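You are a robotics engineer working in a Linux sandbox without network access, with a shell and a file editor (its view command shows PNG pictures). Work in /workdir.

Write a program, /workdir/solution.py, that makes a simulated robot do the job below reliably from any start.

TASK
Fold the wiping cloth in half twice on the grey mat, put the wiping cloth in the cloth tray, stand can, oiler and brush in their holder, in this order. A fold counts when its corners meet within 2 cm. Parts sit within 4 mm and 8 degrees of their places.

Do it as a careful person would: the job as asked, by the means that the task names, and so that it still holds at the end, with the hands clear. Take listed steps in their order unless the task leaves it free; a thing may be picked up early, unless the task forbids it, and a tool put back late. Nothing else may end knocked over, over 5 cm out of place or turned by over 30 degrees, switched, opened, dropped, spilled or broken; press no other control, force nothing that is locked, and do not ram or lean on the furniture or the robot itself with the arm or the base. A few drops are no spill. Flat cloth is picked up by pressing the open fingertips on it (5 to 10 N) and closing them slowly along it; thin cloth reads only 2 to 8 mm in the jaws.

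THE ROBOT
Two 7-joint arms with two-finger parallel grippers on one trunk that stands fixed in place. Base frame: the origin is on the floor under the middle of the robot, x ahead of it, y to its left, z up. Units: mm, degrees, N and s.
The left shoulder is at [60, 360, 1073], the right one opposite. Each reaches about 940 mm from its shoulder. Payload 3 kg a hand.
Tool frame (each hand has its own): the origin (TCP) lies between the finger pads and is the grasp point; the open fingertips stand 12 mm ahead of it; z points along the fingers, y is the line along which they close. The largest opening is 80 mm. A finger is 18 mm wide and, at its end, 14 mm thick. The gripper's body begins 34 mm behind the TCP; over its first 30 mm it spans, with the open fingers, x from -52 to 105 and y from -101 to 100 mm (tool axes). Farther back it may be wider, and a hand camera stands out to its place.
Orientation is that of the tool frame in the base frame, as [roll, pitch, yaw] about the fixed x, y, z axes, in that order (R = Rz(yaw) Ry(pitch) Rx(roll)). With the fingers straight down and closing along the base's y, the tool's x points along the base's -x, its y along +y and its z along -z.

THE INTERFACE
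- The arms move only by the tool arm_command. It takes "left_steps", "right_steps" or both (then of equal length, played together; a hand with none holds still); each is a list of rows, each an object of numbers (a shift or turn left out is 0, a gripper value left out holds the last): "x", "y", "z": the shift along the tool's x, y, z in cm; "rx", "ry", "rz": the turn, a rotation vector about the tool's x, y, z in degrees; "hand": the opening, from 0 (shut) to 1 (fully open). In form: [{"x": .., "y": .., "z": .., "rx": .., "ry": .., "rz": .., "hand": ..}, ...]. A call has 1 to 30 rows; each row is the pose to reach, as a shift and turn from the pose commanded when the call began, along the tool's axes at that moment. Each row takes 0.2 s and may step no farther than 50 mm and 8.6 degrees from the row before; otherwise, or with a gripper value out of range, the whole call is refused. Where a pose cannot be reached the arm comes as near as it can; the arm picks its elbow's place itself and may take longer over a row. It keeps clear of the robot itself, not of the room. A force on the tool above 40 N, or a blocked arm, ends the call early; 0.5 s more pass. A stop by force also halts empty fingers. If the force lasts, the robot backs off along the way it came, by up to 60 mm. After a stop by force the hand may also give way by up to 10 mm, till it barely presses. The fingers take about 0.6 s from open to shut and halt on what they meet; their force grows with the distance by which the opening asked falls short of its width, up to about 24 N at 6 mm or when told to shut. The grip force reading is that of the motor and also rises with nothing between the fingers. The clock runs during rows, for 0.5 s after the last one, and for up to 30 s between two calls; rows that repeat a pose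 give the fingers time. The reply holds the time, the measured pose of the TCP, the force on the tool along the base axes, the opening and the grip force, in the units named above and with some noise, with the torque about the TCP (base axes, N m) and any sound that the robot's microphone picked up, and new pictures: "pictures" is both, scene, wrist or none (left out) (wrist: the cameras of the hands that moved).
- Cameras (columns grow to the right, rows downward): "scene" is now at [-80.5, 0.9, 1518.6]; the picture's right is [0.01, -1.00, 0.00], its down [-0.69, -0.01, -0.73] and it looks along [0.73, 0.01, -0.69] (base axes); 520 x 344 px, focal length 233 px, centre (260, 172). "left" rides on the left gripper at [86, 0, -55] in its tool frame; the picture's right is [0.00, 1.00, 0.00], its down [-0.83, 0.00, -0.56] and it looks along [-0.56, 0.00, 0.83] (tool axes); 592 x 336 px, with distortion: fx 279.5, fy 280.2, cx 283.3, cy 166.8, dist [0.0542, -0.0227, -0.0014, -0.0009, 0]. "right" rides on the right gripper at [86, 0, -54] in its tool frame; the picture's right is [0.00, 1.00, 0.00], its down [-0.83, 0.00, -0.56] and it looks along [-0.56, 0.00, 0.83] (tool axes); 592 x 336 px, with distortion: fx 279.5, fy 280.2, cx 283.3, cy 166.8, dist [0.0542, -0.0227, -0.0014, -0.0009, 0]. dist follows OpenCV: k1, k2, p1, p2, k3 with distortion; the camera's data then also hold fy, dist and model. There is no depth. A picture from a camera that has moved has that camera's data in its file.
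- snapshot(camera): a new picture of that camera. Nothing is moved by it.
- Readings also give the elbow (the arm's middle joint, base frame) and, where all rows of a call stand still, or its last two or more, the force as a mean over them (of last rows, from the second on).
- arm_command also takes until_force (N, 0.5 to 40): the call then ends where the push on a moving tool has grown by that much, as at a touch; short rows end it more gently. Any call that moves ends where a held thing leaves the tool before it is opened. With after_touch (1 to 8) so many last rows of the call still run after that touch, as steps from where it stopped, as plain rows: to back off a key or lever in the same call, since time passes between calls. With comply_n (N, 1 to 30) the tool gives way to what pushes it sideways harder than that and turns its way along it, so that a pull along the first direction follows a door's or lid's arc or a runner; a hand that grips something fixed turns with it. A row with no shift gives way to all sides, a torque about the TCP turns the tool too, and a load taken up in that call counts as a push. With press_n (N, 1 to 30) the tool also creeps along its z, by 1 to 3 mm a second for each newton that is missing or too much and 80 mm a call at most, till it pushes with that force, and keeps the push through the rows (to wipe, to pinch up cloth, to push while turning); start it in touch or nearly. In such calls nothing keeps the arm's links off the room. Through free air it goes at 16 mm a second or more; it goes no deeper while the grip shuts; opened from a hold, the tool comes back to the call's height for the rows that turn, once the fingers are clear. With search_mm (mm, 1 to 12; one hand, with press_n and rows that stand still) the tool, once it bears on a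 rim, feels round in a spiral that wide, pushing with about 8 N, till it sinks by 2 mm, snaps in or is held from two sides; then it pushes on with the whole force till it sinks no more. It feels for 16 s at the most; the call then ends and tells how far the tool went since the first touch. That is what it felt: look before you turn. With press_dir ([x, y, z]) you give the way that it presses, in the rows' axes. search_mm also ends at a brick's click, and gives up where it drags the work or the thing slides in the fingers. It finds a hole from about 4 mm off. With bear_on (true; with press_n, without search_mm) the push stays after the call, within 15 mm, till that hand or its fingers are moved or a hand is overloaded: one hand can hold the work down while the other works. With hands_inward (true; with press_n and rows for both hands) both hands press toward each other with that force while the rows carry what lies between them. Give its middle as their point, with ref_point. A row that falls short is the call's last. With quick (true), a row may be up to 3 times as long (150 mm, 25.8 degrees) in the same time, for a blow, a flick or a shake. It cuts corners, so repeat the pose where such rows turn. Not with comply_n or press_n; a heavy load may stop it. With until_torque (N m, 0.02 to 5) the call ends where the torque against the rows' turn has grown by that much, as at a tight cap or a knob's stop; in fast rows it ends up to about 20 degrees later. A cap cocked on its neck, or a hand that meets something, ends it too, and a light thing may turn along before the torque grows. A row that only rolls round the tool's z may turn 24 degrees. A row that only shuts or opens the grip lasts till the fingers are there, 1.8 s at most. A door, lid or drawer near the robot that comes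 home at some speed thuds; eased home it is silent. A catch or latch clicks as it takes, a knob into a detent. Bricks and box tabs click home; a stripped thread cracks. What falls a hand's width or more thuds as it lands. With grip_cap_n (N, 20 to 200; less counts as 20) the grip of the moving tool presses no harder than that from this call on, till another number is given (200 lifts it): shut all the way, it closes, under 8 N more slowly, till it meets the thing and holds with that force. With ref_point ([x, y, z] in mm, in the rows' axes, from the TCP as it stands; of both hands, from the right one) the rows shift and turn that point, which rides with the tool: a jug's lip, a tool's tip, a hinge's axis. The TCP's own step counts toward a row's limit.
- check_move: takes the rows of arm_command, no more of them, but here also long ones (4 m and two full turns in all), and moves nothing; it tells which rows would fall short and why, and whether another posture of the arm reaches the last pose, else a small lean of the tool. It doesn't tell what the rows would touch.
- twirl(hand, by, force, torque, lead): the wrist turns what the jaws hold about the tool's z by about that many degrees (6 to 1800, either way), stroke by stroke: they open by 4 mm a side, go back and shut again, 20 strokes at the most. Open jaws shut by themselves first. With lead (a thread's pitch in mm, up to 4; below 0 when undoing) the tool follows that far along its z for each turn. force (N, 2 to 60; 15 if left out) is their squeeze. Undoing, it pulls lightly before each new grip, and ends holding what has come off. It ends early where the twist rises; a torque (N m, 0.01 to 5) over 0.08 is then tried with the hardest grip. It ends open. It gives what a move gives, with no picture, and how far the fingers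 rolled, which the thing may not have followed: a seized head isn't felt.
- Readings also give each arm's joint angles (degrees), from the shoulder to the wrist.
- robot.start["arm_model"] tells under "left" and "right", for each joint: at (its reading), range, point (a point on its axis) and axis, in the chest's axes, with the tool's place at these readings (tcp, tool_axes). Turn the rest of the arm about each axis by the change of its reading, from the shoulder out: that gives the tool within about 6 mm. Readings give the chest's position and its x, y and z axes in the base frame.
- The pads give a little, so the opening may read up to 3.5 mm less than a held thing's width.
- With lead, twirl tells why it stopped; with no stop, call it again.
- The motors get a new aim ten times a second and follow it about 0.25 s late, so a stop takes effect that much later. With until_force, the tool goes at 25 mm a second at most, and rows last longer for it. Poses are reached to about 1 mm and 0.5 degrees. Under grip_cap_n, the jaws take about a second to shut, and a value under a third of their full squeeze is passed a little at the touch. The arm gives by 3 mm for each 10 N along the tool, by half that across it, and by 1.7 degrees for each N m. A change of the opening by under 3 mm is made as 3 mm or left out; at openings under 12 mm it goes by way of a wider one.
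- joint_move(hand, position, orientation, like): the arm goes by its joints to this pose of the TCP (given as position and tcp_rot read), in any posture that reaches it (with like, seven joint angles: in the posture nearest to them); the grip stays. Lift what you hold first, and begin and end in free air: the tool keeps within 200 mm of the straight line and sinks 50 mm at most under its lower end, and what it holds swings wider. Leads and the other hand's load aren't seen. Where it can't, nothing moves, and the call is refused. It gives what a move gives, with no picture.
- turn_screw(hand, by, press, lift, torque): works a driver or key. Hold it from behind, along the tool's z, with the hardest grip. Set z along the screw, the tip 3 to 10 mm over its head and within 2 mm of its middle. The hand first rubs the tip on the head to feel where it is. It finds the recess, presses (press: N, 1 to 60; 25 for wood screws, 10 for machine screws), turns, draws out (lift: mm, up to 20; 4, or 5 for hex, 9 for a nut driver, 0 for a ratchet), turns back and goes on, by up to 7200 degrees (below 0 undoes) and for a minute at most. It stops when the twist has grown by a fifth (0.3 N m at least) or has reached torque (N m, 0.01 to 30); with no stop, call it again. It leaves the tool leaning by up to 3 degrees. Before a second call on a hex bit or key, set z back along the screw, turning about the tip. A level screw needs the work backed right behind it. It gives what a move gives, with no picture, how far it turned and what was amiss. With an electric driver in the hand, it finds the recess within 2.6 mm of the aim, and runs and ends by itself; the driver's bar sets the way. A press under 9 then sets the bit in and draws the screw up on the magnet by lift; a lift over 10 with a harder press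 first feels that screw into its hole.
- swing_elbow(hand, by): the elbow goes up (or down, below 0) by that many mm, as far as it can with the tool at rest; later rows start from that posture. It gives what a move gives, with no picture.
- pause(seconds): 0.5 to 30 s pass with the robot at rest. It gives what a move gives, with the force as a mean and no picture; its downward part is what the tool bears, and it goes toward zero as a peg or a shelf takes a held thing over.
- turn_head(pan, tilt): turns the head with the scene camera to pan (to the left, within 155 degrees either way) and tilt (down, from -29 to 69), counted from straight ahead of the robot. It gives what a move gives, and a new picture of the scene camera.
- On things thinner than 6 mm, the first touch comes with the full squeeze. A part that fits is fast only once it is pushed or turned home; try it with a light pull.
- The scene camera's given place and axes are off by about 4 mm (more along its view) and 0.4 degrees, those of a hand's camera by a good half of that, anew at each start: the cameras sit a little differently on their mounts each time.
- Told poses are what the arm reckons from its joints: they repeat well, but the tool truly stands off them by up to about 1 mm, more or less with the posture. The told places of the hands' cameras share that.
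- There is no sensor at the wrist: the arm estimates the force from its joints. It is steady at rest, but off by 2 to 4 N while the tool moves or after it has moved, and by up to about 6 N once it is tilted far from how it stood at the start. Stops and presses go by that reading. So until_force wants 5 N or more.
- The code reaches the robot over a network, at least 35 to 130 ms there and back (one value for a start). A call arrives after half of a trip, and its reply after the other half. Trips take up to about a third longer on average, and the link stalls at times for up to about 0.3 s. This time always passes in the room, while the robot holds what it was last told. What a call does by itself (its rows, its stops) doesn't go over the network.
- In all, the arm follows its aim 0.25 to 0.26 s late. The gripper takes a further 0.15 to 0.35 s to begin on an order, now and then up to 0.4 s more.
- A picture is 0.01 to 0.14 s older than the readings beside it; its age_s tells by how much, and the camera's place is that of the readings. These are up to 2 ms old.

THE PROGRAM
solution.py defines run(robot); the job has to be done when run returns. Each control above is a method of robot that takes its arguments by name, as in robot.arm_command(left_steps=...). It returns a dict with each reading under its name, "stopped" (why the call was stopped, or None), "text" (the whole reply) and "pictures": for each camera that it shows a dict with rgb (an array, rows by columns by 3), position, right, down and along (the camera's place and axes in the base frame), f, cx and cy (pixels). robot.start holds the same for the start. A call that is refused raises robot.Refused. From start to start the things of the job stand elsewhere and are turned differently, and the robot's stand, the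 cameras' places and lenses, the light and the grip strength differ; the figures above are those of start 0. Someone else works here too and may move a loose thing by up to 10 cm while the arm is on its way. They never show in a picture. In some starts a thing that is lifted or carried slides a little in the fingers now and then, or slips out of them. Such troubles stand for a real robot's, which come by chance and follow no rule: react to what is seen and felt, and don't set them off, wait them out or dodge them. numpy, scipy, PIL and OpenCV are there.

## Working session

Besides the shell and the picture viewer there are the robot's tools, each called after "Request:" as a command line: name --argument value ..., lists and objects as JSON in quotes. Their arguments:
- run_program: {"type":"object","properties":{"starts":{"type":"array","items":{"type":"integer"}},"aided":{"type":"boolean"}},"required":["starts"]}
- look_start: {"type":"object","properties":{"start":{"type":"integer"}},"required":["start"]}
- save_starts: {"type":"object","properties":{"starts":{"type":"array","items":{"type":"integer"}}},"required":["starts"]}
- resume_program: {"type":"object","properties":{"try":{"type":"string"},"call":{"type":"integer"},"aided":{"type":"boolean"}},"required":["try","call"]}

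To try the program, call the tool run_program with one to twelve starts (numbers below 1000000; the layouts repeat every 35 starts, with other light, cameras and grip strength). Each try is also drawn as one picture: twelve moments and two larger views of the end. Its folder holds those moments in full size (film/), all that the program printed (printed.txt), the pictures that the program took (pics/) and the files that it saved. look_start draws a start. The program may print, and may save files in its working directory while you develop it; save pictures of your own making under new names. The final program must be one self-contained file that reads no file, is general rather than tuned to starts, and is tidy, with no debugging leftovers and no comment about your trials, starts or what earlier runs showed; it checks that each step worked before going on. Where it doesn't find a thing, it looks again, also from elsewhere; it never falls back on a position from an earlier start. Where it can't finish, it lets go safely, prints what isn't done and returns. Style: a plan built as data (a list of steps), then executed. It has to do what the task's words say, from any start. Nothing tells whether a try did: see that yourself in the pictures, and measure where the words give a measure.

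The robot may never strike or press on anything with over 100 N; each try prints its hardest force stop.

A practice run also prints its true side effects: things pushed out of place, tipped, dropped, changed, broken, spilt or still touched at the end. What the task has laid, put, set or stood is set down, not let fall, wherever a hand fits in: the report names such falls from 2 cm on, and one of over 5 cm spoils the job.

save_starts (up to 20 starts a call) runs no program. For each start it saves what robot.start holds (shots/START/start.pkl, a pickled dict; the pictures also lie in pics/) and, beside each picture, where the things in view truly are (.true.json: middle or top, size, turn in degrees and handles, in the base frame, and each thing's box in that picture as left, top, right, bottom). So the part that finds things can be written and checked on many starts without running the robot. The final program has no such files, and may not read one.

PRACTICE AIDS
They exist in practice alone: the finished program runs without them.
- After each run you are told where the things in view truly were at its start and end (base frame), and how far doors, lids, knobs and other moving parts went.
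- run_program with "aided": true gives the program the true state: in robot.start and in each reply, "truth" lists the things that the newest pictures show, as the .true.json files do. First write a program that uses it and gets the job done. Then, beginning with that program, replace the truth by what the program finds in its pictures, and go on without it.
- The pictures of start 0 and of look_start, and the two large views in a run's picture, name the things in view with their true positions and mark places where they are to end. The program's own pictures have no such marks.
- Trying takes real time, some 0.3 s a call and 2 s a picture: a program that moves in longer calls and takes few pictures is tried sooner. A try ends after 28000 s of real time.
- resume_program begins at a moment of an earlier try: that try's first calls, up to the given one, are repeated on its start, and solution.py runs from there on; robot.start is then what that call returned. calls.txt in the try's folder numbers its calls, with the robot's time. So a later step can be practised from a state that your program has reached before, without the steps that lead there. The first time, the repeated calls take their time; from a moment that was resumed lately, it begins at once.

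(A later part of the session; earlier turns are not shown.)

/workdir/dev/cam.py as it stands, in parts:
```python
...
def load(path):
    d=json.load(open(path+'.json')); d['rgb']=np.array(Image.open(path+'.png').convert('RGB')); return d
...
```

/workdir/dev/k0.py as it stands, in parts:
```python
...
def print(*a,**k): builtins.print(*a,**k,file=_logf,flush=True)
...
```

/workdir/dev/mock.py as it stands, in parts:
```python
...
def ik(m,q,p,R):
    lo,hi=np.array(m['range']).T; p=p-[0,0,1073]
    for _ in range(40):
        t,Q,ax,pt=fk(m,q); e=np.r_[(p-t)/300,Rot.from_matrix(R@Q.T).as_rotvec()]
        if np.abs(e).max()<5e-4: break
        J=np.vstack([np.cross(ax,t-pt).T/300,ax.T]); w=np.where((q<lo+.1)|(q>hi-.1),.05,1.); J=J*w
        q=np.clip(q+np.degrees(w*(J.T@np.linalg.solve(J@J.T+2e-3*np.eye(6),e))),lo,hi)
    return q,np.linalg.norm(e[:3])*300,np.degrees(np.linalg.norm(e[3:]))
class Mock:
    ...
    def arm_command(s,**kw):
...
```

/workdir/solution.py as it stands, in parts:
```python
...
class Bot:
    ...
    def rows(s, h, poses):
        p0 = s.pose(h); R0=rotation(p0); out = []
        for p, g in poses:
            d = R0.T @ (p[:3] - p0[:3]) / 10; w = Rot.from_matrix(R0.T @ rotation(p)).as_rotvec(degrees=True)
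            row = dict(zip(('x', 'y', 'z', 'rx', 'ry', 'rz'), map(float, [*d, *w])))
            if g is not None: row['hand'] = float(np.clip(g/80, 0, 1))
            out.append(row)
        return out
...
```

View /workdir/pics/m.png

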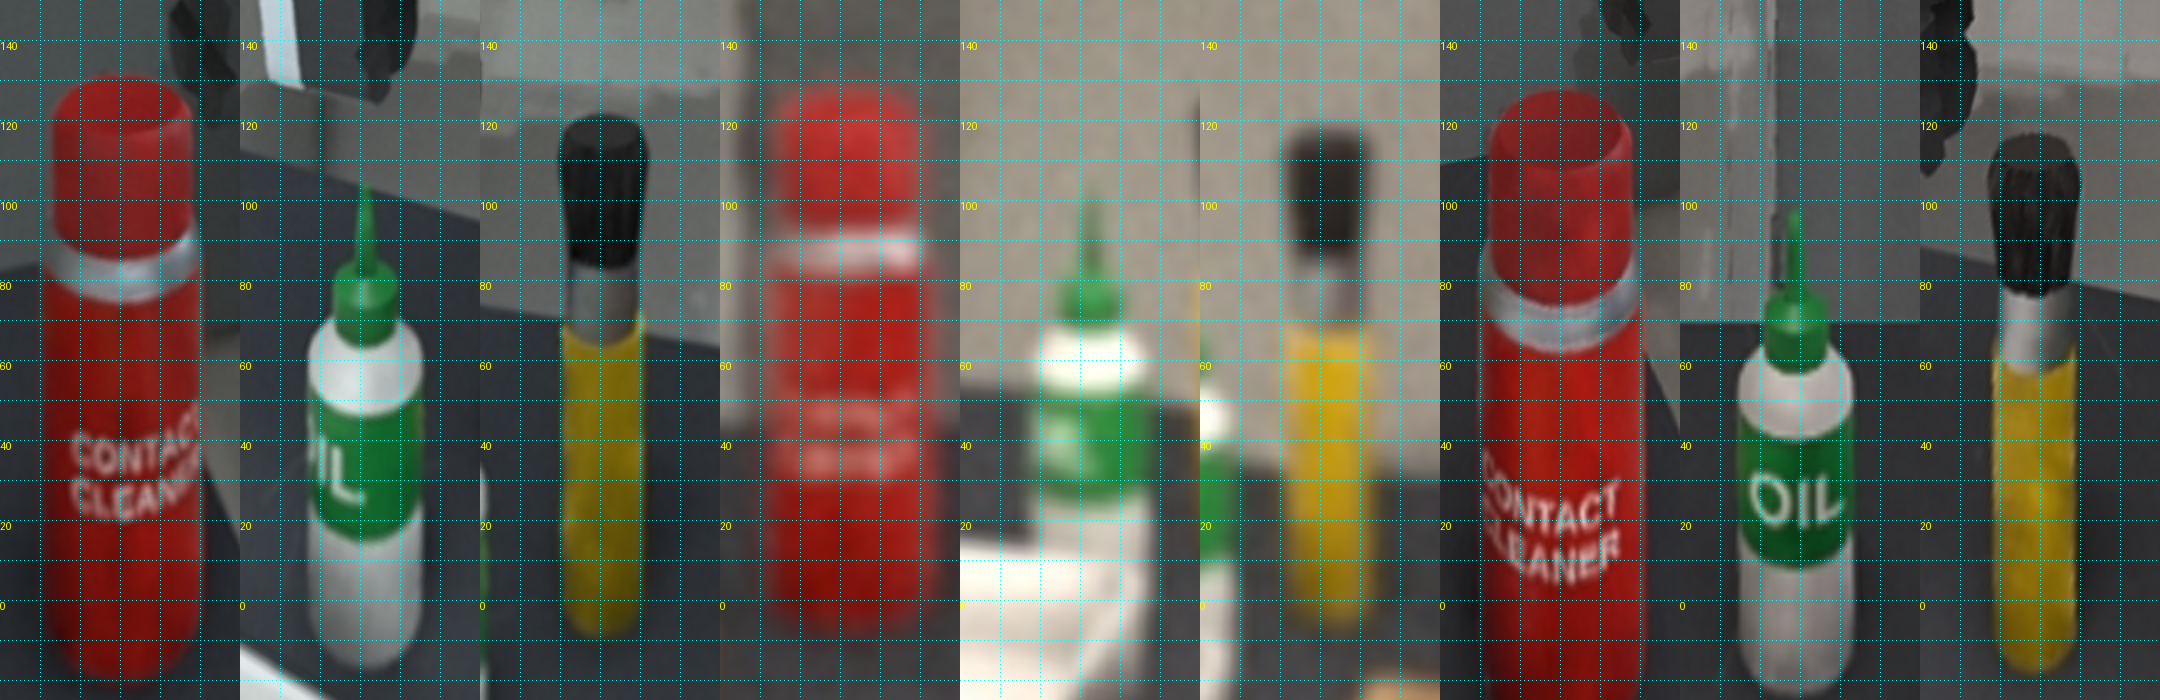

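```bash
cd /workdir/dev; cat ids.py; cat mk.sh; cat > reach.py <<'E'
from mock import *
np.set_printoptions(precision=0,suppress=True,linewidth=200)
s=pickle.load(open('/workdir/shots/0/start.pkl','rb')); m=s['arm_model']['right']
print(np.array(m['range']).T); print(np.array(m['point'])); print(m['tcp'], m['at'])
DOWN=np.diag([-1.,1,-1])
for yaw,lean in ((0,0),(0,10),(0,20),(0,30),(45,20),(90,0),(90,20),(-45,20),(180,-20),(0,60),(0,-20)):
  for z in (770,830,970):
    R=Rot.from_euler('ZYX',[yaw,-lean,0],degrees=True).as_matrix()@DOWN
    q=np.array(m['at'])
    for a in np.linspace(0,1,10): q,e,_=ik(m,q,np.array([600,-300,z]),Rot.from_euler('ZYX',[yaw*a,-lean*a,0],degrees=True).as_matrix()@DOWN)
    for x in range(600,1100,4):
        q,e,a=ik(m,q,np.array([x,-300,z]),R)
        if e>1 or q[3]<30: break
    p=np.array([x,-300,z]); w=p-R[:,2]*210; u=w-[60,-360,1073]; u-= (u@R[:,2])*R[:,2]; u/=np.linalg.norm(u)
    print(yaw,lean,z,x,q,round(np.linalg.norm(w-[60,-360,1073])),round(np.linalg.norm(w-88*u-[60,-360,1073])))
E
python3 reach.py; grep -h -A1 "SHORT\|reach" ../runs/01*/log.txt | head -12 | cut -c1-330
```

```text
IDS={0: [527.5, 128.0, 1034.2], 1: [560.4, 165.5, 1065.5], 2: [653.1, 208.6, 1005.0], 3: [635.2, 157.5, 1010.9], 4: [588.1, 133.8, 1079.0], 5: [554.1, 203.6, 1062.0], 6: [642.9, 141.1, 1044.4], 7: [515.0, 104.1, 1028.1], 8: [541.1, 210.8, 1032.2], 9: [521.4, 182.8, 1042.0], 10: [647.0, 138.7, 1033.3], 11: [517.0, 165.7, 1094.7], 12: [529.7, 129.2, 1093.2], 13: [488.6, 189.7, 1029.2], 14: [605.9, 161.8, 1070.8], 15: [534.5, 100.5, 1002.5], 16: [555.8, 221.7, 1001.5], 17: [565.2, 179.7, 1084.4], 18: [551.7, 206.7, 1085.8], 19: [535.7, 123.7, 1076.4], 20: [601.6, 121.5, 1069.9], 21: [511.4, 164.4, 1086.0], 22: [584.3, 164.3, 1033.2], 23: [596.7, 120.3, 1025.7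], 24: [589.6, 180.0, 1048.1], 25: [642.4, 145.9, 995.0], 26: [632.1, 221.5, 1012.5], 27: [567.1, 164.6, 991.9], 28: [504.8, 111.8, 1037.9], 29: [555.6, 146.4, 1002.9], 30: [514.9, 212.3, 1030.2], 31: [586.1, 127.1, 1081.7], 32: [524.1, 179.5, 1056.0], 33: [659.5, 217.9, 1067.3], 34: [566.8, 128.8, 1094.4]}
def start_id(robot):
    p=robot.start['left_position']
    return min(IDS,key=lambda i:sum((a-b)**2 for a,b in zip(IDS[i],p)))
#!/bin/bash
cd /workdir/dev; cat "$@" > ../solution.py
[[-164.  -99. -164.    6. -164.  -33. -209.]
 [ 164.   99.  164.  174.  164.  179.  119.]]
[[  60. -360.    0.]
 [  60. -360.    0.]
 [ -17. -272.  294.]
 [  33. -330.  324.]
 [ 277. -611.  199.]
 [ 277. -611.  199.]
 [ 334. -678.   92.]]
[334.4, -677.9, -7.7] [-48.97, -21.76, -0.21, 142.41, -0.11, 59.33, -49.12]
0 0 770 600 [  34.   52.  -43.  111. -110.  -33.  119.] 551 465
0 0 830 600 [  39.   45.  -49.  114. -113.  -33.  119.] 544 457
0 0 970 860 [ -0.  68.  17.  27. -16.  86.   7.] 809 722
0 10 770 600 [  37.   51.  -45.  112. -105.  -33.  119.] 516 435
0 10 830 600 [  41.   44.  -51.  116. -108.  -33.  119.] 508 424
0 10 970 896 [ -1.  70.  20.  26. -20.  75.   8.] 808 721
0 20 770 636 [ 38.  54. -48. 107. -98. -33. 119.] 519 446
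0 20 830 600 [  46.   44.  -55.  118. -103.  -33.  119.] 474 396
0 20 970 928 [ -2.  72.  25.  26. -27.  64.   9.] 804 719
0 30 770 732 [ 33.  63. -48.  90. -90. -32. 119.] 583 521
0 30 830 708 [ 38.  55. -52.  99. -94. -33. 119.] 550 481
0 30 970 956 [ -3.  75.  28.  26. -32.  52.  11.] 797 718
45 20 770 676 [  -6.   56.    7.   77. -163.  -33.  119.] 575 496
45 20 830 644 [  -7.   44.    7.   90. -162.  -33.  119.] 535 453
45 20 970 912 [ -6.  71.  25.  27. -11.  69. -42.] 807 720
90 0 770 600 [  14.   50.  -12.   91. -164.  -33.   84.] 551 465
90 0 830 600 [  16.   42.  -14.   96. -164.  -33.   84.] 544 457
90 0 970 860 [ -1.  68.  21.  26. -19.  87. -82.] 809 722
90 20 770 600 [ -14.   52.   14.   91. -164.  -33.   73.] 550 464
90 20 830 600 [ -15.   44.   15.   96. -164.  -33.   74.] 542 454
90 20 970 864 [ -8.  70.  29.  27.  -7.  85. -87.] 810 722
-45 20 770 900 [ 10.  86. -10.  27.  -8.  56.  58.] 804 721
-45 20 830 908 [ 13.  82. -22.  27.   6.  61.  54.] 806 722
-45 20 970 904 [  1.  71.  23.  26. -39.  74.  59.] 806 719
180 -20 770 728 [  12.   62.  -13.   65. -164.  -33.   -4.] 608 534
180 -20 830 704 [  14.   51.  -14.   77. -164.  -33.   -5.] 577 498
180 -20 970 928 [  -4.   73.   33.   26.  -35.   65. -169.] 804 719
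0 60 770 600 [-162.  -28.  164.  123. -122.   15.  119.] 414 410
0 60 830 600 [-132.  -16.  159.  166.   75.  -33.  -31.] 388 379
0 60 970 992 [-13.  86.  57.  29. -89.  21.  35.] 753 712
0 -20 770 600 [  33.   55.  -43.  108. -117.  -33.  119.] 624 537
0 -20 830 600 [  39.   51.  -51.  112. -118.  -33.  119.] 616 532
0 -20 970 780 [ -2.  67.  23.  27. -18. 108.   9.] 800 722
      ['left hand out of reach, approached as far as the arm can: row 8 (row 8: joint 7 at its end (1 is at the shoulder); short by 8.0 mm and 9.0 degrees)']
      cloth {'centre': [712.0, 166.0, 742.0], 'top_z': 756.0, 'own_corners': [[565.0, 234.0, 741.0], [863.0, 230.0, 741.0], [861.0, 235.0, 743.0], [563.0, 241.0, 742.0]], 'lies_open': 0.51}
--
      ['left hand out of reach, approached as far as the arm can: row 1 (row 1: joint 7 at its end (1 is at the shoulder); short by 4.0 mm and 7.0 degrees)']
[26] touch t=58.1 real=118 stop=None | l [711.1, 188.1, 803.4] [179.9, -0.1, -39.5] F[0.1, -1.2, 2.2] o=60.0 g=0.0
--
      ['left hand out of reach, approached as far as the arm can: row 9 (row 9: joint 7 at its end (1 is at the shoulder); short by 0.0 mm and 0.0 degrees)']
      cloth {'centre': [712.0, 166.0, 742.0], 'top_z': 756.0, 'own_corners': [[565.0, 234.0, 741.0], [863.0, 230.0, 741.0], [861.0, 235.0, 743.0], [563.0, 241.0, 742.0]], 'lies_open': 0.51}
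--
      ['left hand out of reach, approached as far as the arm can: row 1 (row 1: joint 7 at its end (1 is at the shoulder); short by 9.0 mm and 7.0 degrees)']
      cloth {'centre': [712.0, 166.0, 742.0], 'top_z': 756.0, 'own_corners': [[565.0, 234.0, 741.0], [863.0, 230.0, 741.0], [861.0, 235.0, 743.0], [563.0, 241.0, 742.0]], 'lies_open': 0.51}
--
```

```bash
mkdir -p /workdir/src; cd /workdir/src; cat > a_base.py <<'E'
"""Fold the wiping cloth twice, put it in its tray, stand can, oiler and brush in their holder.

Lengths are in mm, angles in degrees, places in the robot's base frame.
"""
import itertools
import re
from dataclasses import dataclass

import cv2
import numpy as np
from scipy.optimize import least_squares
from scipy.spatial.transform import Rotation

HANDS = ("left", "right")
UP = np.array([0.0, 0.0, 1.0])
FINGERS_DOWN = np.diag([-1.0, 1.0, -1.0])
FULL_OPENING = 80.0
TIP = 12.0  # the fingertips stand this far ahead of the TCP


class Failed(Exception):
    """A step did not work."""


# ---------------------------------------------------------------- geometry

def vec(*values):
    return np.array(values, float)


def norm(v):
    return np.linalg.norm(v, axis=-1)


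def unit(v):
    return v / norm(v)[..., None]


def heading(v):
    return np.degrees(np.arctan2(v[1], v[0]))


def towards(angle):
    return vec(np.cos(np.radians(angle)), np.sin(np.radians(angle)))


def at_height(xy, z):
    xy = np.asarray(xy, float)[..., :2]
    return np.concatenate([xy, np.broadcast_to(z, xy.shape[:-1])[..., None]], axis=-1)


def pose(xy, z, yaw=0.0, lean=0.0, roll=0.0):
    """A hand pose. At yaw 0 the hand's camera is on the robot's side and the jaws close along y;
    lean tips the hand toward its camera, roll swings the fingertips to its left."""
    return vec(xy[0], xy[1], z, yaw, lean, roll)


def tool_axes(p):
    return Rotation.from_euler("ZYX", [p[3], -p[4], p[5]], degrees=True).as_matrix() @ FINGERS_DOWN


def shifted(p, by):
    return p + np.r_[by, np.zeros(6 - len(by))]


def raised(p, by):
    return shifted(p, by * UP)

E
cat > b_arms.py <<'E'

# ---------------------------------------------------------------- moving the arms

class Arms:
    """Moves the hands along straight lines between poses and keeps the newest readings."""

    def __init__(self, robot):
        self.robot = robot
        self.readings = dict(robot.start)
        self.yaw = dict.fromkeys(HANDS, 0.0)
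        chest = vec(*robot.start["chest position"])
        self.shoulder = {h: chest + robot.start["arm_model"][h]["point"][0] for h in HANDS}

    def where(self, hand):
        rotation = Rotation.from_euler("xyz", self.readings[hand + "_tcp_rot"], degrees=True).as_matrix()
        yaw, pitch, roll = Rotation.from_matrix(rotation @ FINGERS_DOWN).as_euler("ZYX", degrees=True)
        yaw += 360 * round((self.yaw[hand] - yaw) / 360)
        return vec(*self.readings[hand + "_position"], yaw, -pitch, roll)

    def opening(self, hand):
        return self.readings[hand + "_opening"]

    def reaches(self, hand, p):
        """Whether the wrist is within the arm's length and its last joint within its range."""
        along = tool_axes(p)[:, 2]
        arm = p[:3] - 210 * along - self.shoulder[hand]
        wrist = arm - 88 * unit(arm - (arm @ along) * along)
        return norm(wrist) < 702 and -95 < p[3] - heading(arm) < 180

    def command(self, rows, **options):
        """One arm_command; returns why it stopped, or None."""
        reply = self.robot.arm_command(**{h + "_steps": r for h, r in rows.items()}, **options)
        self.readings.update(reply)
        if "out of reach" in reply["text"]:
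            raise Failed("a pose is out of the arm's reach")
        return reply["stopped"]

    def row(self, hand, goal, opening):
        here = self.where(hand)
        inverse = tool_axes(here).T
        shift = inverse @ (goal[:3] - here[:3]) / 10
        turn = Rotation.from_matrix(inverse @ tool_axes(goal)).as_rotvec(degrees=True)
        row = dict(zip(("x", "y", "z", "rx", "ry", "rz"), map(float, [*shift, *turn])))
        if opening is not None:
            row["hand"] = float(np.clip(opening / FULL_OPENING, 0, 1))
        return row

    def move(self, paths, opening=None, step=40.0, turn=7.5, rest=0, **options):
        """Takes each hand through its poses, all in step. Returns True where a guarded move
        (until_force) ended at a touch; any other stop by force fails."""
        paths = {h: np.vstack([self.where(h), path]) for h, path in paths.items()}
        legs = np.stack([np.diff(path, axis=0) for path in paths.values()])
        counts = np.maximum(norm(legs[..., :3]) / step, np.abs(legs[..., 3:]).sum(-1) / turn).max(0)
        counts = np.maximum(np.ceil(counts), 1).astype(int)
        goals = {h: [g for a, b, n in zip(path, path[1:], counts) for g in np.linspace(a, b, n + 1)[1:]]
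                 + [path[-1]] * rest for h, path in paths.items()}
        done, total = 0, counts.sum() + rest
        while done < total:
            size = int(np.ceil((total - done) / np.ceil((total - done) / 30)))
            stop = self.command({h: [self.row(h, g, opening) for g in goals[h][done:done + size]]
                                 for h in paths}, **options)
            at_row = re.search(r"row (\d+)", stop or "")
            done += min(size, max(1, int(at_row.group(1)))) if at_row else size
            self.yaw.update({h: goals[h][done - 1][3] for h in paths})
            if stop and "left the tool" not in stop:
                if "until_force" in options:
                    return True
                raise Failed(f"the arm was stopped ({stop})")
        return False

    def settle(self, hand, goal, opening=None):
        """Goes to a pose and trims away what the arm is off by."""
        self.move({hand: goal}, opening, rest=2)
        for _ in range(2):
            if norm(self.where(hand)[:3] - goal[:3]) > 0.3:
                self.move({hand: goal}, rest=1)

    def lift(self, hands, by, **options):
        self.move({h: raised(self.where(h), by) for h in hands}, **options)

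    def jaws(self, hands, openings, **options):
        """Runs the jaws through the openings with the hands at rest."""
        return self.command({h: [{"hand": float(o) / FULL_OPENING} for o in openings] for h in hands}, **options)

E
cat > d_tools.py <<'E'

# ---------------------------------------------------------------- the three tools and room for the hand

@dataclass(frozen=True)
class Tool:
    """A round tool that stands on its foot."""
    name: str
    profile: tuple  # (height, radius) from the foot up
    colour: str     # the colour that marks it ...
    marked: tuple   # ... between these heights
    grip: float     # height at which the fingers take it

    @property
    def length(self):
        return self.profile[-1][0]

    def radius(self, height):
        return np.interp(height, *zip(*self.profile))

    def surface(self, foot, axis=UP):
        heights = np.linspace(0, self.length, 14)
        rim = circle(axis, 12)
        return (foot + heights[:, None, None] * axis + self.radius(heights)[:, None, None] * rim).reshape(-1, 3)


def circle(axis, count):
    a = unit(np.cross(axis, vec(1, 0, 0) if abs(axis[0]) < 0.7 else vec(0, 1, 0)))
    angles = np.linspace(0, 2 * np.pi, count, endpoint=False)[:, None]
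    return a * np.cos(angles) + np.cross(axis, a) * np.sin(angles)


CAN = Tool("can", ((0, 20), (88, 20), (95, 17.5), (125, 17.5)), "red", (0, 88), 110)
OILER = Tool("oiler", ((0, 14), (60, 14), (70, 8), (82, 8), (83, 3), (104, 1)), "green", (26, 56), 83)
BRUSH = Tool("brush", ((0, 10), (70, 10), (71, 8.5), (88, 8.5), (110, 11), (118, 10)), "yellow", (0, 70), 89)
TOOLS = (CAN, OILER, BRUSH)

# The hand as boxes in its tool frame: (x from, to, half width in y, z from, to).
HAND_BOXES = ((-21, 21, 102, -100, -34), (-53, 0, 18, -82, -46), (20, 70, 10, -95, -55),
              (66, 106, 18, -75, -36), (-60, 60, 60, -230, -95))


def room(p, opening, points):
    """The least distance between the hand at a pose and any of the points."""
    fingers = ((-10, 10, opening / 2 + 14, -8, TIP), (-11, 11, opening / 2 + 26, -34, -8))
    local = (points - p[:3]) @ tool_axes(p)
    least = np.inf
    for x0, x1, half, z0, z1 in HAND_BOXES + fingers:
        outside = np.maximum(vec(x0, -half, z0) - local, local - vec(x1, half, z1))
        least = min(least, norm(np.maximum(outside, 0)).min())
    return least

E
cat > ../dev/dbg.py <<'E'

import builtins, pickle, traceback
np.set_printoptions(precision=1, suppress=True, linewidth=200)
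_logf=open('log.txt','w')
def log(*a): builtins.print(*a,file=_logf,flush=True)
def say(*a): builtins.print(*a); log(*a)
class Spy:
    def __init__(s,r): s.r=r; s.start=r.start; s.Refused=r.Refused; s.n=0; s.log=[(0,dict(r.start))]; s.things={}; s.take(r.start)
    def take(s,r):
        for t in r.get('truth') or []:
            if 'centre' in t: s.things[t['name']]=t
    def __getattr__(s,name):
        def call(**kw):
            r=getattr(s.r,name)(**kw); s.n+=1; s.take(r)
            if r.get('pictures'): s.log.append((s.n,dict(r)))
            st=traceback.extract_stack()[:-1]; tag='>'.join(f.name for f in st[-4:] if f.name not in('command','move','run','<module>'))
            hs=[h for h in HANDS if h+'_steps' in kw]
            def ps(h):
                R=Rotation.from_euler('xyz',r[h+'_tcp_rot'],degrees=True).as_matrix(); return np.r_[r[h+'_position'],Rotation.from_matrix(R@FINGERS_DOWN).as_euler('ZYX',degrees=True)*[1,-1,1]]
            log(f"[{s.n}] {tag} t={r.get('t')}",kw.get('camera',''),*[f"| {h[0]} {ps(h)} F{r[h+'_ft_force']} o={r[h+'_opening']} g={r[h+'_grasp_force']}" for h in hs],r.get('stopped') or '')
            extra=[l for l in r['text'].split('\n') if not l.startswith(('left joints','right joints','stopped in','t:','left_','right_','chest','head','pictures'))]
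            if extra: log('     ',extra)
            return r
        return call
    def save(s): pickle.dump(s.log,open('log.pkl','wb'))
E
cat > ../dev/e13.py <<'E'
NAMES={'can':'cleaner can','oiler':'oiler','brush':'dusting brush'}
def run(robot):
    robot=Spy(robot)
    try: trial(robot)
    except Exception as e: log(traceback.format_exc()); say('ERROR',repr(e)[:150])
    robot.save()
def trial(robot):
    a=Arms(robot); H='right'
    holes={'can':vec(641.5,-83.8),'oiler':vec(641.5,-143.3),'brush':vec(641.5,-193)}
    def snap(): robot.snapshot(camera=H)
    def xy(t): return vec(*robot.things[NAMES[t.name]]['centre'][:2])
    def tr(t): T=robot.things[NAMES[t.name]]; return f"{T['centre']} {T['tilt']}"
    a.move({'left':pose((450,420),1050),'right':pose((620,-250),1020)},80,rest=2); snap()
    a.move({H:pose((720,-200),1000,-60,10)},rest=2); snap()
    for t in TOOLS:
        others=lambda: np.vstack([o.surface(at_height(xy(o),robot.things[NAMES[o.name]]['foot_top_z'][0])) for o in TOOLS if o is not t])
        g=2*t.radius(t.grip)+20
        for attempt in range(3):
            c=xy(t); pts=others()
            cand=[pose(c,740+t.grip,y,l) for y in range(-75,106,15) for l in (10,20,30)]
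            cand=[p for p in cand if a.reaches(H,p)]
            p=max(cand,key=lambda p:min(room(p,g,pts),20)-abs(p[3])/50-abs(p[4]-20)/5)
            a.move({H:[raised(a.where(H),max(0,920-a.where(H)[2])),pose(p,920,*p[3:])]},g); a.settle(H,pose(p,890,*p[3:])); snap()
            if norm(xy(t)-c)<2: break
            say(t.name,'moved',c,xy(t))
        log(t.name,p,room(p,g,pts))
        if a.move({H:raised(p,3)},step=10,until_force=8): say('touch on way down',a.where(H))
        a.settle(H,p); snap()
        if norm(xy(t)-c)>2: say(t.name,'moved late',c,xy(t)); return
        a.jaws([H],[*np.arange(g,g-26,-4),0,0,0]); o0=a.opening(H); snap()
        a.move({H:raised(p,140)},step=20,rest=2); snap(); s1=vec(*robot.things[NAMES[t.name]]['centre'])-a.where(H)[:3]
        q=pose(holes[t.name],776+4+t.grip,90,p[4])
        a.move({H:pose(q,740+140+t.grip,*q[3:])},step=25); a.settle(H,q); snap(); s2=vec(*robot.things[NAMES[t.name]]['centre'])-a.where(H)[:3]
        tilt=robot.things[NAMES[t.name]]['tilt']; o1=a.opening(H)
        if o1<5: say(t.name,'LOST',tr(t)); return
        hit=a.move({H:raised(q,-45)},step=4,until_force=5); z=a.where(H)[2]-t.grip; z1=None
        if z>765:
            a.command({H:[{}]*3},press_n=8,search_mm=4,press_dir=list(map(float,tool_axes(q).T@-UP))); z1=round(a.where(H)[2]-t.grip,1)
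        snap(); a.jaws([H],[g-4]*3); a.lift([H],60,step=15,rest=1); snap()
        say(t.name,o0,o1,s1,s2,tilt,round(z,1),z1,tr(t))
    a.move({H:pose((600,-200),1000,45)},80,rest=1); snap()
E
cat > ../dev/mk2.sh <<'E'
#!/bin/bash
cd /workdir/src; cat a_base.py b_arms.py $(ls c_*.py d_*.py e_*.py f_*.py g_*.py 2>/dev/null) > ../solution.py; cd ../dev; for f in "$@"; do cat $f >> ../solution.py; done
E
chmod +x ../dev/mk2.sh; cd ../dev; ./mk2.sh dbg.py e13.py; python3 -c "
import pickle; s=pickle.load(open('/workdir/shots/0/start.pkl','rb')); print(s.keys())"; python3 mock.py 4 -q
```

```text
dict_keys(['stopped', 'text', 't', 'left_position', 'left_tcp_rot', 'left_ft_force', 'left_wrist_torque', 'left_opening', 'left_grasp_force', 'left_joint angles', 'left_elbow', 'right_position', 'right_tcp_rot', 'right_ft_force', 'right_wrist_torque', 'right_opening', 'right_grasp_force', 'right_joint angles', 'right_elbow', 'chest position', 'chest axes', 'head pan, tilt', 'pictures', 'arm_model'])
can LOST [586.0, -308.0, 802.0] 0
```

Request:
run_program --starts '[0,1,2,3,4,5,6,7,8,9,10,11]' --aided true

```text
start 0: the program ran to its end; ended at 99 s after 78 calls; force stops 0; side effects: none; picture: runs/017_start0/film.png
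truly, at the start (base frame, mm): wiping cloth middle [765.0, 195.0, 742.0], its own corners [[604.0, 327.0, 741.0], [633.0, 33.0, 741.0], [926.0, 79.0, 741.0], [899.0, 343.0, 741.0]], 95% lying open; grey mat top [760.0, 200.0, 740.0], turned -90.0 degrees; cloth tray top [818.0, -135.0, 744.0], turned -90.0 degrees; cleaner can middle [654.0, -308.0, 802.0], turned -65.0 degrees; oiler middle [858.0, -324.0, 792.0], turned -79.0 degrees; dusting brush middle [785.0, -331.0, 799.0], turned -78.0 degrees
truly, at the end (base frame, mm): wiping cloth middle [765.0, 195.0, 742.0], its own corners [[604.0, 327.0, 741.0], [633.0, 33.0, 741.0], [926.0, 79.0, 741.0], [899.0, 343.0, 741.0]], 95% lying open; grey mat top [760.0, 200.0, 740.0], turned -90.0 degrees; cloth tray top [818.0, -135.0, 744.0], turned -90.0 degrees; cleaner can middle [641.0, -84.0, 808.0], turned 26.0 degrees; oiler middle [641.0, -144.0, 798.0], turned -34.0 degrees; dusting brush middle [641.0, -193.0, 805.0], turned 12.0 degrees; cloth tray middle [818.0, -135.0, 755.0], turned -90.0 degrees
can 34.4 34.4 [ -0.5   0.3 -47.4] [  0.4   0.2 -47.9] 0 746.2 None [641.0, -84.0, 808.0] 0
oiler 15.2 15.2 [  0.2  -0.1 -31.6] [ -0.7  -0.2 -31.7] 1 746.8 None [641.0, -144.0, 798.0] 0
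brush 17.6 17.6 [ -0.1  -0.2 -30. ] [ -0.6   0.  -30.5] 1 746.3 None [641.0, -193.0, 805.0] 0

start 1: the program ran to its end; ended at 103 s after 73 calls; force stops 0; side effects: none; picture: runs/017_start1/film.png
truly, at the start (base frame, mm): wiping cloth middle [765.0, 195.0, 742.0], its own corners [[604.0, 327.0, 741.0], [633.0, 33.0, 741.0], [926.0, 79.0, 741.0], [899.0, 343.0, 741.0]], 95% lying open; grey mat top [760.0, 200.0, 740.0], turned -90.0 degrees; cloth tray top [818.0, -135.0, 744.0], turned -90.0 degrees; cleaner can middle [628.0, -323.0, 802.0], turned -94.0 degrees; oiler middle [731.0, -333.0, 792.0], turned -125.0 degrees; dusting brush middle [849.0, -315.0, 799.0], turned -89.0 degrees; cloth tray middle [818.0, -135.0, 755.0], turned -90.0 degrees
truly, at the end (base frame, mm): wiping cloth middle [765.0, 195.0, 742.0], its own corners [[604.0, 327.0, 741.0], [633.0, 33.0, 741.0], [926.0, 79.0, 741.0], [899.0, 343.0, 741.0]], 95% lying open; grey mat top [760.0, 200.0, 740.0], turned -90.0 degrees; cloth tray top [818.0, -135.0, 744.0], turned -90.0 degrees; cleaner can middle [642.0, -83.0, 808.0], turned -3.0 degrees; oiler middle [642.0, -143.0, 798.0], turned -34.0 degrees; dusting brush middle [641.0, -193.0, 805.0], turned 1.0 degrees; cloth tray middle [818.0, -135.0, 755.0], turned -90.0 degrees
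can 34.7 34.7 [  1.2   0.5 -47.4] [ -0.6   0.9 -47.8] 0 746.5 None [642.0, -83.0, 808.0] 0
oiler 15.0 15.0 [  0.    0.  -31.8] [ -0.4   0.3 -31.2] 0 746.4 None [642.0, -143.0, 798.0] 0
brush 17.7 18.0 [ -0.3   0.3 -32.8] [  0.3   0.2 -32.9] 1 748.8 None [641.0, -193.0, 805.0] 0

start 2: the program ran to its end; ended at 100 s after 78 calls; force stops 0; side effects: none; picture: runs/017_start2/film.png
truly, at the start (base frame, mm): wiping cloth middle [765.0, 195.0, 742.0], its own corners [[604.0, 327.0, 741.0], [633.0, 33.0, 741.0], [926.0, 79.0, 741.0], [899.0, 343.0, 741.0]], 95% lying open; grey mat top [760.0, 200.0, 740.0], turned -90.0 degrees; cloth tray top [818.0, -135.0, 744.0], turned -90.0 degrees; cleaner can middle [600.0, -264.0, 802.0], turned -120.0 degrees; oiler middle [651.0, -328.0, 792.0], turned -87.0 degrees; dusting brush middle [716.0, -311.0, 799.0], turned -97.0 degrees; cloth tray middle [818.0, -135.0, 755.0], turned -90.0 degrees
truly, at the end (base frame, mm): wiping cloth middle [765.0, 195.0, 742.0], its own corners [[604.0, 327.0, 741.0], [633.0, 33.0, 741.0], [926.0, 79.0, 741.0], [899.0, 343.0, 741.0]], 95% lying open; grey mat top [760.0, 200.0, 740.0], turned -90.0 degrees; cloth tray top [818.0, -135.0, 744.0], turned -90.0 degrees; cleaner can middle [641.0, -84.0, 808.0], turned -29.0 degrees; oiler middle [641.0, -143.0, 798.0], turned 4.0 degrees; dusting brush middle [642.0, -192.0, 805.0], turned -7.0 degrees; cloth tray middle [818.0, -135.0, 755.0], turned -90.0 degrees
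can 34.5 34.3 [ -0.2  -0.3 -48.5] [  0.2  -1.  -47.9] 1 746.9 None [641.0, -84.0, 808.0] 0
oiler 15.0 14.8 [  0.3   0.2 -31.8] [  0.    0.2 -31.5] 0 746.6 None [641.0, -143.0, 798.0] 0
brush 17.5 17.5 [  0.8   0.1 -29.7] [  0.1   0.  -29.9] 0 745.9 None [642.0, -192.0, 805.0] 0

start 3: the program ran to its end; ended at 32 s after 23 calls; force stops 0; side effects: none; picture: runs/017_start3/film.png
truly, at the start (base frame, mm): wiping cloth middle [765.0, 195.0, 742.0], its own corners [[604.0, 327.0, 741.0], [633.0, 33.0, 741.0], [926.0, 79.0, 741.0], [899.0, 343.0, 741.0]], 95% lying open; grey mat top [760.0, 200.0, 740.0], turned -90.0 degrees; cloth tray top [818.0, -135.0, 744.0], turned -90.0 degrees; cleaner can middle [596.0, -336.0, 802.0], turned -70.0 degrees; oiler middle [828.0, -326.0, 792.0], turned -91.0 degrees; dusting brush middle [704.0, -327.0, 799.0], turned -98.0 degrees; cloth tray middle [818.0, -135.0, 755.0], turned -90.0 degrees
truly, at the end (base frame, mm): wiping cloth middle [765.0, 195.0, 742.0], its own corners [[604.0, 327.0, 741.0], [633.0, 33.0, 741.0], [926.0, 79.0, 741.0], [899.0, 343.0, 741.0]], 95% lying open; grey mat top [760.0, 200.0, 740.0], turned -90.0 degrees; cloth tray top [818.0, -135.0, 744.0], turned -90.0 degrees; cleaner can middle [596.0, -338.0, 802.0], turned -61.0 degrees; oiler middle [828.0, -326.0, 792.0], turned -91.0 degrees; dusting brush middle [704.0, -327.0, 799.0], turned -98.0 degrees; cloth tray middle [818.0, -135.0, 755.0], turned -90.0 degrees
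can LOST [596.0, -338.0, 802.0] 0

start 4: the program ran to its end; ended at 107 s after 75 calls; force stops 0; side effects: none; picture: runs/017_start4/film.png
truly, at the start (base frame, mm): wiping cloth middle [765.0, 195.0, 742.0], its own corners [[604.0, 327.0, 741.0], [633.0, 33.0, 741.0], [926.0, 79.0, 741.0], [899.0, 343.0, 741.0]], 95% lying open; grey mat top [760.0, 200.0, 740.0], turned -90.0 degrees; cloth tray top [818.0, -135.0, 744.0], turned -90.0 degrees; cleaner can middle [586.0, -308.0, 802.0], turned -89.0 degrees; oiler middle [734.0, -287.0, 792.0], turned -116.0 degrees; dusting brush middle [706.0, -337.0, 799.0], turned -56.0 degrees; cloth tray middle [818.0, -135.0, 755.0], turned -90.0 degrees
truly, at the end (base frame, mm): wiping cloth middle [765.0, 195.0, 742.0], its own corners [[604.0, 327.0, 741.0], [633.0, 33.0, 741.0], [926.0, 79.0, 741.0], [899.0, 343.0, 741.0]], 95% lying open; grey mat top [760.0, 200.0, 740.0], turned -90.0 degrees; cloth tray top [818.0, -135.0, 744.0], turned -90.0 degrees; cleaner can middle [641.0, -84.0, 808.0], turned 1.0 degrees; oiler middle [641.0, -143.0, 798.0], turned 46.0 degrees; dusting brush middle [641.0, -192.0, 805.0], turned 33.0 degrees; cloth tray middle [818.0, -135.0, 755.0], turned -90.0 degrees
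can 34.6 34.6 [  0.1   0.3 -47.5] [  0.1  -0.5 -47.9] 0 746.1 None [641.0, -84.0, 808.0] 0
oiler 14.8 14.8 [  0.1   0.6 -31.1] [  0.4   0.1 -31.9] 1 750.2 None [641.0, -143.0, 798.0] 0
brush 17.4 17.4 [  0.2   0.  -30.3] [ -0.2   0.1 -30.2] 0 746.2 None [641.0, -192.0, 805.0] 0

start 5: the program ran to its end; ended at 97 s after 75 calls; force stops 0; side effects: none; picture: runs/017_start5/film.png
truly, at the start (base frame, mm): wiping cloth middle [765.0, 195.0, 742.0], its own corners [[604.0, 327.0, 741.0], [633.0, 33.0, 741.0], [926.0, 79.0, 741.0], [899.0, 343.0, 741.0]], 95% lying open; grey mat top [760.0, 200.0, 740.0], turned -90.0 degrees; cloth tray top [818.0, -135.0, 744.0], turned -90.0 degrees; cleaner can middle [646.0, -328.0, 802.0], turned -85.0 degrees; oiler middle [732.0, -332.0, 792.0], turned -68.0 degrees; dusting brush middle [739.0, -285.0, 799.0], turned -76.0 degrees
truly, at the end (base frame, mm): wiping cloth middle [765.0, 195.0, 742.0], its own corners [[604.0, 327.0, 741.0], [633.0, 33.0, 741.0], [926.0, 79.0, 741.0], [899.0, 343.0, 741.0]], 95% lying open; grey mat top [760.0, 200.0, 740.0], turned -90.0 degrees; cloth tray top [818.0, -135.0, 744.0], turned -90.0 degrees; cleaner can middle [643.0, -84.0, 808.0], turned 5.0 degrees; oiler middle [641.0, -144.0, 798.0], turned -38.0 degrees; dusting brush middle [641.0, -193.0, 805.0], turned 14.0 degrees; cloth tray middle [818.0, -135.0, 755.0], turned -90.0 degrees
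can 34.6 34.6 [  0.3   0.2 -47.8] [  0.   -0.5 -47.9] 0 746.0 None [643.0, -84.0, 808.0] 0
oiler 15.2 15.2 [ -0.8   0.  -30.9] [ -0.2  -0.5 -30.8] 0 746.4 None [641.0, -144.0, 798.0] 0
brush 17.5 17.5 [ -0.5   0.2 -30.3] [ -0.4  -0.7 -30.5] 0 746.4 None [641.0, -193.0, 805.0] 0

start 6: the program ran to its end; ended at 101 s after 78 calls; force stops 0; side effects: none; picture: runs/017_start6/film.png
truly, at the start (base frame, mm): wiping cloth middle [765.0, 195.0, 742.0], its own corners [[604.0, 327.0, 741.0], [633.0, 33.0, 741.0], [926.0, 79.0, 741.0], [899.0, 343.0, 741.0]], 95% lying open; grey mat top [760.0, 200.0, 740.0], turned -90.0 degrees; cloth tray top [818.0, -135.0, 744.0], turned -90.0 degrees; cleaner can middle [593.0, -320.0, 802.0], turned -77.0 degrees; oiler middle [790.0, -349.0, 792.0], turned -107.0 degrees; dusting brush middle [780.0, -280.0, 799.0], turned -112.0 degrees; cloth tray middle [818.0, -135.0, 755.0], turned -90.0 degrees
truly, at the end (base frame, mm): wiping cloth middle [765.0, 195.0, 742.0], its own corners [[604.0, 327.0, 741.0], [633.0, 33.0, 741.0], [926.0, 79.0, 741.0], [899.0, 343.0, 741.0]], 95% lying open; grey mat top [760.0, 200.0, 740.0], turned -90.0 degrees; cloth tray top [818.0, -135.0, 744.0], turned -90.0 degrees; cleaner can middle [641.0, -84.0, 808.0], turned 12.0 degrees; oiler middle [641.0, -142.0, 798.0], turned -63.0 degrees; dusting brush middle [641.0, -193.0, 805.0], turned -22.0 degrees; cloth tray middle [818.0, -135.0, 755.0], turned -90.0 degrees
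can 34.5 34.5 [ -0.4  -0.8 -47.8] [ -0.8  -0.5 -48.1] 0 746.5 None [641.0, -84.0, 808.0] 0
oiler 15.0 15.0 [ -0.1  -0.2 -31.4] [ -0.4   1.1 -31.4] 0 746.3 None [641.0, -142.0, 798.0] 0
brush 17.3 17.3 [ -0.1  -0.3 -30. ] [ -0.3  -0.3 -29.7] 0 745.9 None [641.0, -193.0, 805.0] 0

start 7: the program ran to its end; ended at 103 s after 78 calls; force stops 0; side effects: none; picture: runs/017_start7/film.png
truly, at the start (base frame, mm): wiping cloth middle [765.0, 195.0, 742.0], its own corners [[604.0, 327.0, 741.0], [633.0, 33.0, 741.0], [926.0, 79.0, 741.0], [899.0, 343.0, 741.0]], 95% lying open; grey mat top [760.0, 200.0, 740.0], turned -90.0 degrees; cloth tray top [818.0, -135.0, 744.0], turned -90.0 degrees; cleaner can middle [611.0, -287.0, 802.0], turned -114.0 degrees; oiler middle [692.0, -314.0, 792.0], turned -59.0 degrees; dusting brush middle [764.0, -346.0, 799.0], turned -54.0 degrees
truly, at the end (base frame, mm): wiping cloth middle [765.0, 195.0, 742.0], its own corners [[604.0, 327.0, 741.0], [633.0, 33.0, 741.0], [926.0, 79.0, 741.0], [899.0, 343.0, 741.0]], 95% lying open; grey mat top [760.0, 200.0, 740.0], turned -90.0 degrees; cloth tray top [818.0, -135.0, 744.0], turned -90.0 degrees; cleaner can middle [642.0, -83.0, 808.0], turned -24.0 degrees; oiler middle [642.0, -143.0, 798.0], turned 30.0 degrees; dusting brush middle [641.0, -192.0, 805.0], turned 36.0 degrees; cloth tray middle [818.0, -135.0, 755.0], turned -90.0 degrees
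can 34.6 34.6 [  1.4  -0.7 -47.2] [  0.2   1.6 -47.4] 0 745.9 None [642.0, -83.0, 808.0] 0
oiler 15.2 15.2 [  0.   -0.8 -31.6] [ -0.1   0.2 -31.5] 0 746.5 None [642.0, -143.0, 798.0] 0
brush 17.6 17.6 [  0.2  -0.7 -31.2] [ -0.2   0.4 -30.1] 0 746.3 None [641.0, -192.0, 805.0] 0

start 8: the program ran to its end; ended at 86 s after 68 calls; force stops 0; side effects: none; picture: runs/017_start8/film.png
truly, at the start (base frame, mm): wiping cloth middle [765.0, 195.0, 742.0], its own corners [[604.0, 327.0, 741.0], [633.0, 33.0, 741.0], [926.0, 79.0, 741.0], [899.0, 343.0, 741.0]], 95% lying open; grey mat top [760.0, 200.0, 740.0], turned -90.0 degrees; cloth tray top [818.0, -135.0, 744.0], turned -90.0 degrees; cleaner can middle [646.0, -303.0, 802.0], turned -76.0 degrees; oiler middle [798.0, -352.0, 792.0], turned -103.0 degrees; dusting brush middle [818.0, -302.0, 799.0], turned -71.0 degrees; cloth tray middle [818.0, -135.0, 755.0], turned -90.0 degrees
truly, at the end (base frame, mm): wiping cloth middle [765.0, 195.0, 742.0], its own corners [[604.0, 327.0, 741.0], [633.0, 33.0, 741.0], [926.0, 79.0, 741.0], [899.0, 343.0, 741.0]], 95% lying open; grey mat top [760.0, 200.0, 740.0], turned -90.0 degrees; cloth tray top [818.0, -135.0, 744.0], turned -90.0 degrees; cleaner can middle [641.0, -84.0, 808.0], turned 14.0 degrees; oiler middle [641.0, -142.0, 798.0], turned -43.0 degrees; dusting brush middle [772.0, -278.0, 800.0], turned -12.0 degrees; cloth tray middle [818.0, -135.0, 755.0], turned -90.0 degrees
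can 34.7 34.7 [  0.3   0.1 -48. ] [ -0.3   0.  -47.3] 0 746.4 None [641.0, -84.0, 808.0] 0
oiler 15.2 15.2 [  0.8   0.9 -31.3] [  0.    1.2 -31.7] 1 746.8 None [641.0, -142.0, 798.0] 0
ERROR Refused('row 1 steps farther than a row can; nothing moved')

start 9: the program ran to its end; ended at 105 s after 76 calls; force stops 0; side effects: none; picture: runs/017_start9/film.png
truly, at the start (base frame, mm): wiping cloth middle [765.0, 195.0, 742.0], its own corners [[604.0, 327.0, 741.0], [633.0, 33.0, 741.0], [926.0, 79.0, 741.0], [899.0, 343.0, 741.0]], 95% lying open; grey mat top [760.0, 200.0, 740.0], turned -90.0 degrees; cloth tray top [818.0, -135.0, 744.0], turned -90.0 degrees; cleaner can middle [641.0, -308.0, 802.0], turned -69.0 degrees; oiler middle [719.0, -327.0, 792.0], turned -75.0 degrees; dusting brush middle [799.0, -278.0, 799.0], turned -113.0 degrees
truly, at the end (base frame, mm): wiping cloth middle [765.0, 195.0, 742.0], its own corners [[604.0, 327.0, 741.0], [633.0, 33.0, 741.0], [926.0, 79.0, 741.0], [899.0, 343.0, 741.0]], 95% lying open; grey mat top [760.0, 200.0, 740.0], turned -90.0 degrees; cloth tray top [818.0, -135.0, 744.0], turned -90.0 degrees; cleaner can middle [643.0, -84.0, 808.0], turned 21.0 degrees; oiler middle [642.0, -144.0, 798.0], turned 14.0 degrees; dusting brush middle [641.0, -194.0, 805.0], turned -24.0 degrees; cloth tray middle [818.0, -135.0, 755.0], turned -90.0 degrees
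can 34.8 34.8 [ -0.4  -0.9 -47.8] [  0.7  -1.5 -47.7] 0 746.3 None [643.0, -84.0, 808.0] 0
oiler 15.0 15.0 [  0.4  -0.7 -31.2] [  0.5  -1.  -31.4] 0 746.5 None [642.0, -144.0, 798.0] 0
brush 17.5 17.5 [ -0.4  -0.6 -29. ] [  0.1  -1.3 -30.3] 0 746.0 None [641.0, -194.0, 805.0] 0

start 10: the program ran to its end; ended at 103 s after 76 calls; force stops 0; side effects: none; picture: runs/017_start10/film.png
truly, at the start (base frame, mm): wiping cloth middle [765.0, 195.0, 742.0], its own corners [[604.0, 327.0, 741.0], [633.0, 33.0, 741.0], [926.0, 79.0, 741.0], [899.0, 343.0, 741.0]], 95% lying open; grey mat top [760.0, 200.0, 740.0], turned -90.0 degrees; cloth tray top [818.0, -135.0, 744.0], turned -90.0 degrees; cleaner can middle [596.0, -272.0, 802.0], turned -82.0 degrees; oiler middle [614.0, -340.0, 792.0], turned -60.0 degrees; dusting brush middle [753.0, -283.0, 799.0], turned -121.0 degrees; cloth tray middle [818.0, -135.0, 755.0], turned -90.0 degrees
truly, at the end (base frame, mm): wiping cloth middle [765.0, 195.0, 742.0], its own corners [[604.0, 327.0, 741.0], [633.0, 33.0, 741.0], [926.0, 79.0, 741.0], [899.0, 343.0, 741.0]], 95% lying open; grey mat top [760.0, 200.0, 740.0], turned -90.0 degrees; cloth tray top [818.0, -135.0, 744.0], turned -90.0 degrees; cleaner can middle [641.0, -84.0, 808.0], turned 7.0 degrees; oiler middle [641.0, -143.0, 798.0], turned 31.0 degrees; dusting brush middle [642.0, -192.0, 805.0], turned -31.0 degrees; cloth tray middle [818.0, -135.0, 755.0], turned -90.0 degrees
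can 34.4 34.3 [  0.2   0.1 -47.6] [  0.2   0.3 -47.4] 0 746.2 None [641.0, -84.0, 808.0] 0
oiler 15.0 15.0 [  0.3  -0.2 -31.2] [  0.5   1.1 -30.8] 0 746.2 None [641.0, -143.0, 798.0] 0
brush 17.4 17.4 [  1.1   0.3 -29.9] [ -0.1   1.1 -29.6] 1 745.7 None [642.0, -192.0, 805.0] 0

start 11: the program ran to its end; ended at 101 s after 77 calls; force stops 0; side effects: none; picture: runs/017_start11/film.png
truly, at the start (base frame, mm): wiping cloth middle [765.0, 195.0, 742.0], its own corners [[604.0, 327.0, 741.0], [633.0, 33.0, 741.0], [926.0, 79.0, 741.0], [899.0, 343.0, 741.0]], 95% lying open; grey mat top [760.0, 200.0, 740.0], turned -90.0 degrees; cloth tray top [818.0, -135.0, 744.0], turned -90.0 degrees; cleaner can middle [666.0, -322.0, 802.0], turned -116.0 degrees; oiler middle [604.0, -308.0, 792.0], turned -100.0 degrees; dusting brush middle [852.0, -298.0, 799.0], turned -61.0 degrees
truly, at the end (base frame, mm): wiping cloth middle [765.0, 195.0, 742.0], its own corners [[604.0, 327.0, 741.0], [633.0, 33.0, 741.0], [926.0, 79.0, 741.0], [899.0, 343.0, 741.0]], 95% lying open; grey mat top [760.0, 200.0, 740.0], turned -90.0 degrees; cloth tray top [818.0, -135.0, 744.0], turned -90.0 degrees; cleaner can middle [642.0, -84.0, 808.0], turned -26.0 degrees; oiler middle [643.0, -143.0, 798.0], turned -10.0 degrees; dusting brush middle [642.0, -193.0, 805.0], turned 29.0 degrees; cloth tray middle [818.0, -135.0, 755.0], turned -90.0 degrees
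can 34.5 34.5 [ -1.2   0.4 -47.1] [  0.7  -1.3 -47.1] 0 746.2 None [642.0, -84.0, 808.0] 0
oiler 15.0 15.0 [ -0.1   0.2 -30.5] [  0.3   0.1 -30.8] 0 746.0 None [643.0, -143.0, 798.0] 0
brush 17.4 17.4 [ -0.2   0.4 -30.3] [  0.7  -0.3 -30. ] 0 746.1 None [642.0, -193.0, 805.0] 0
```

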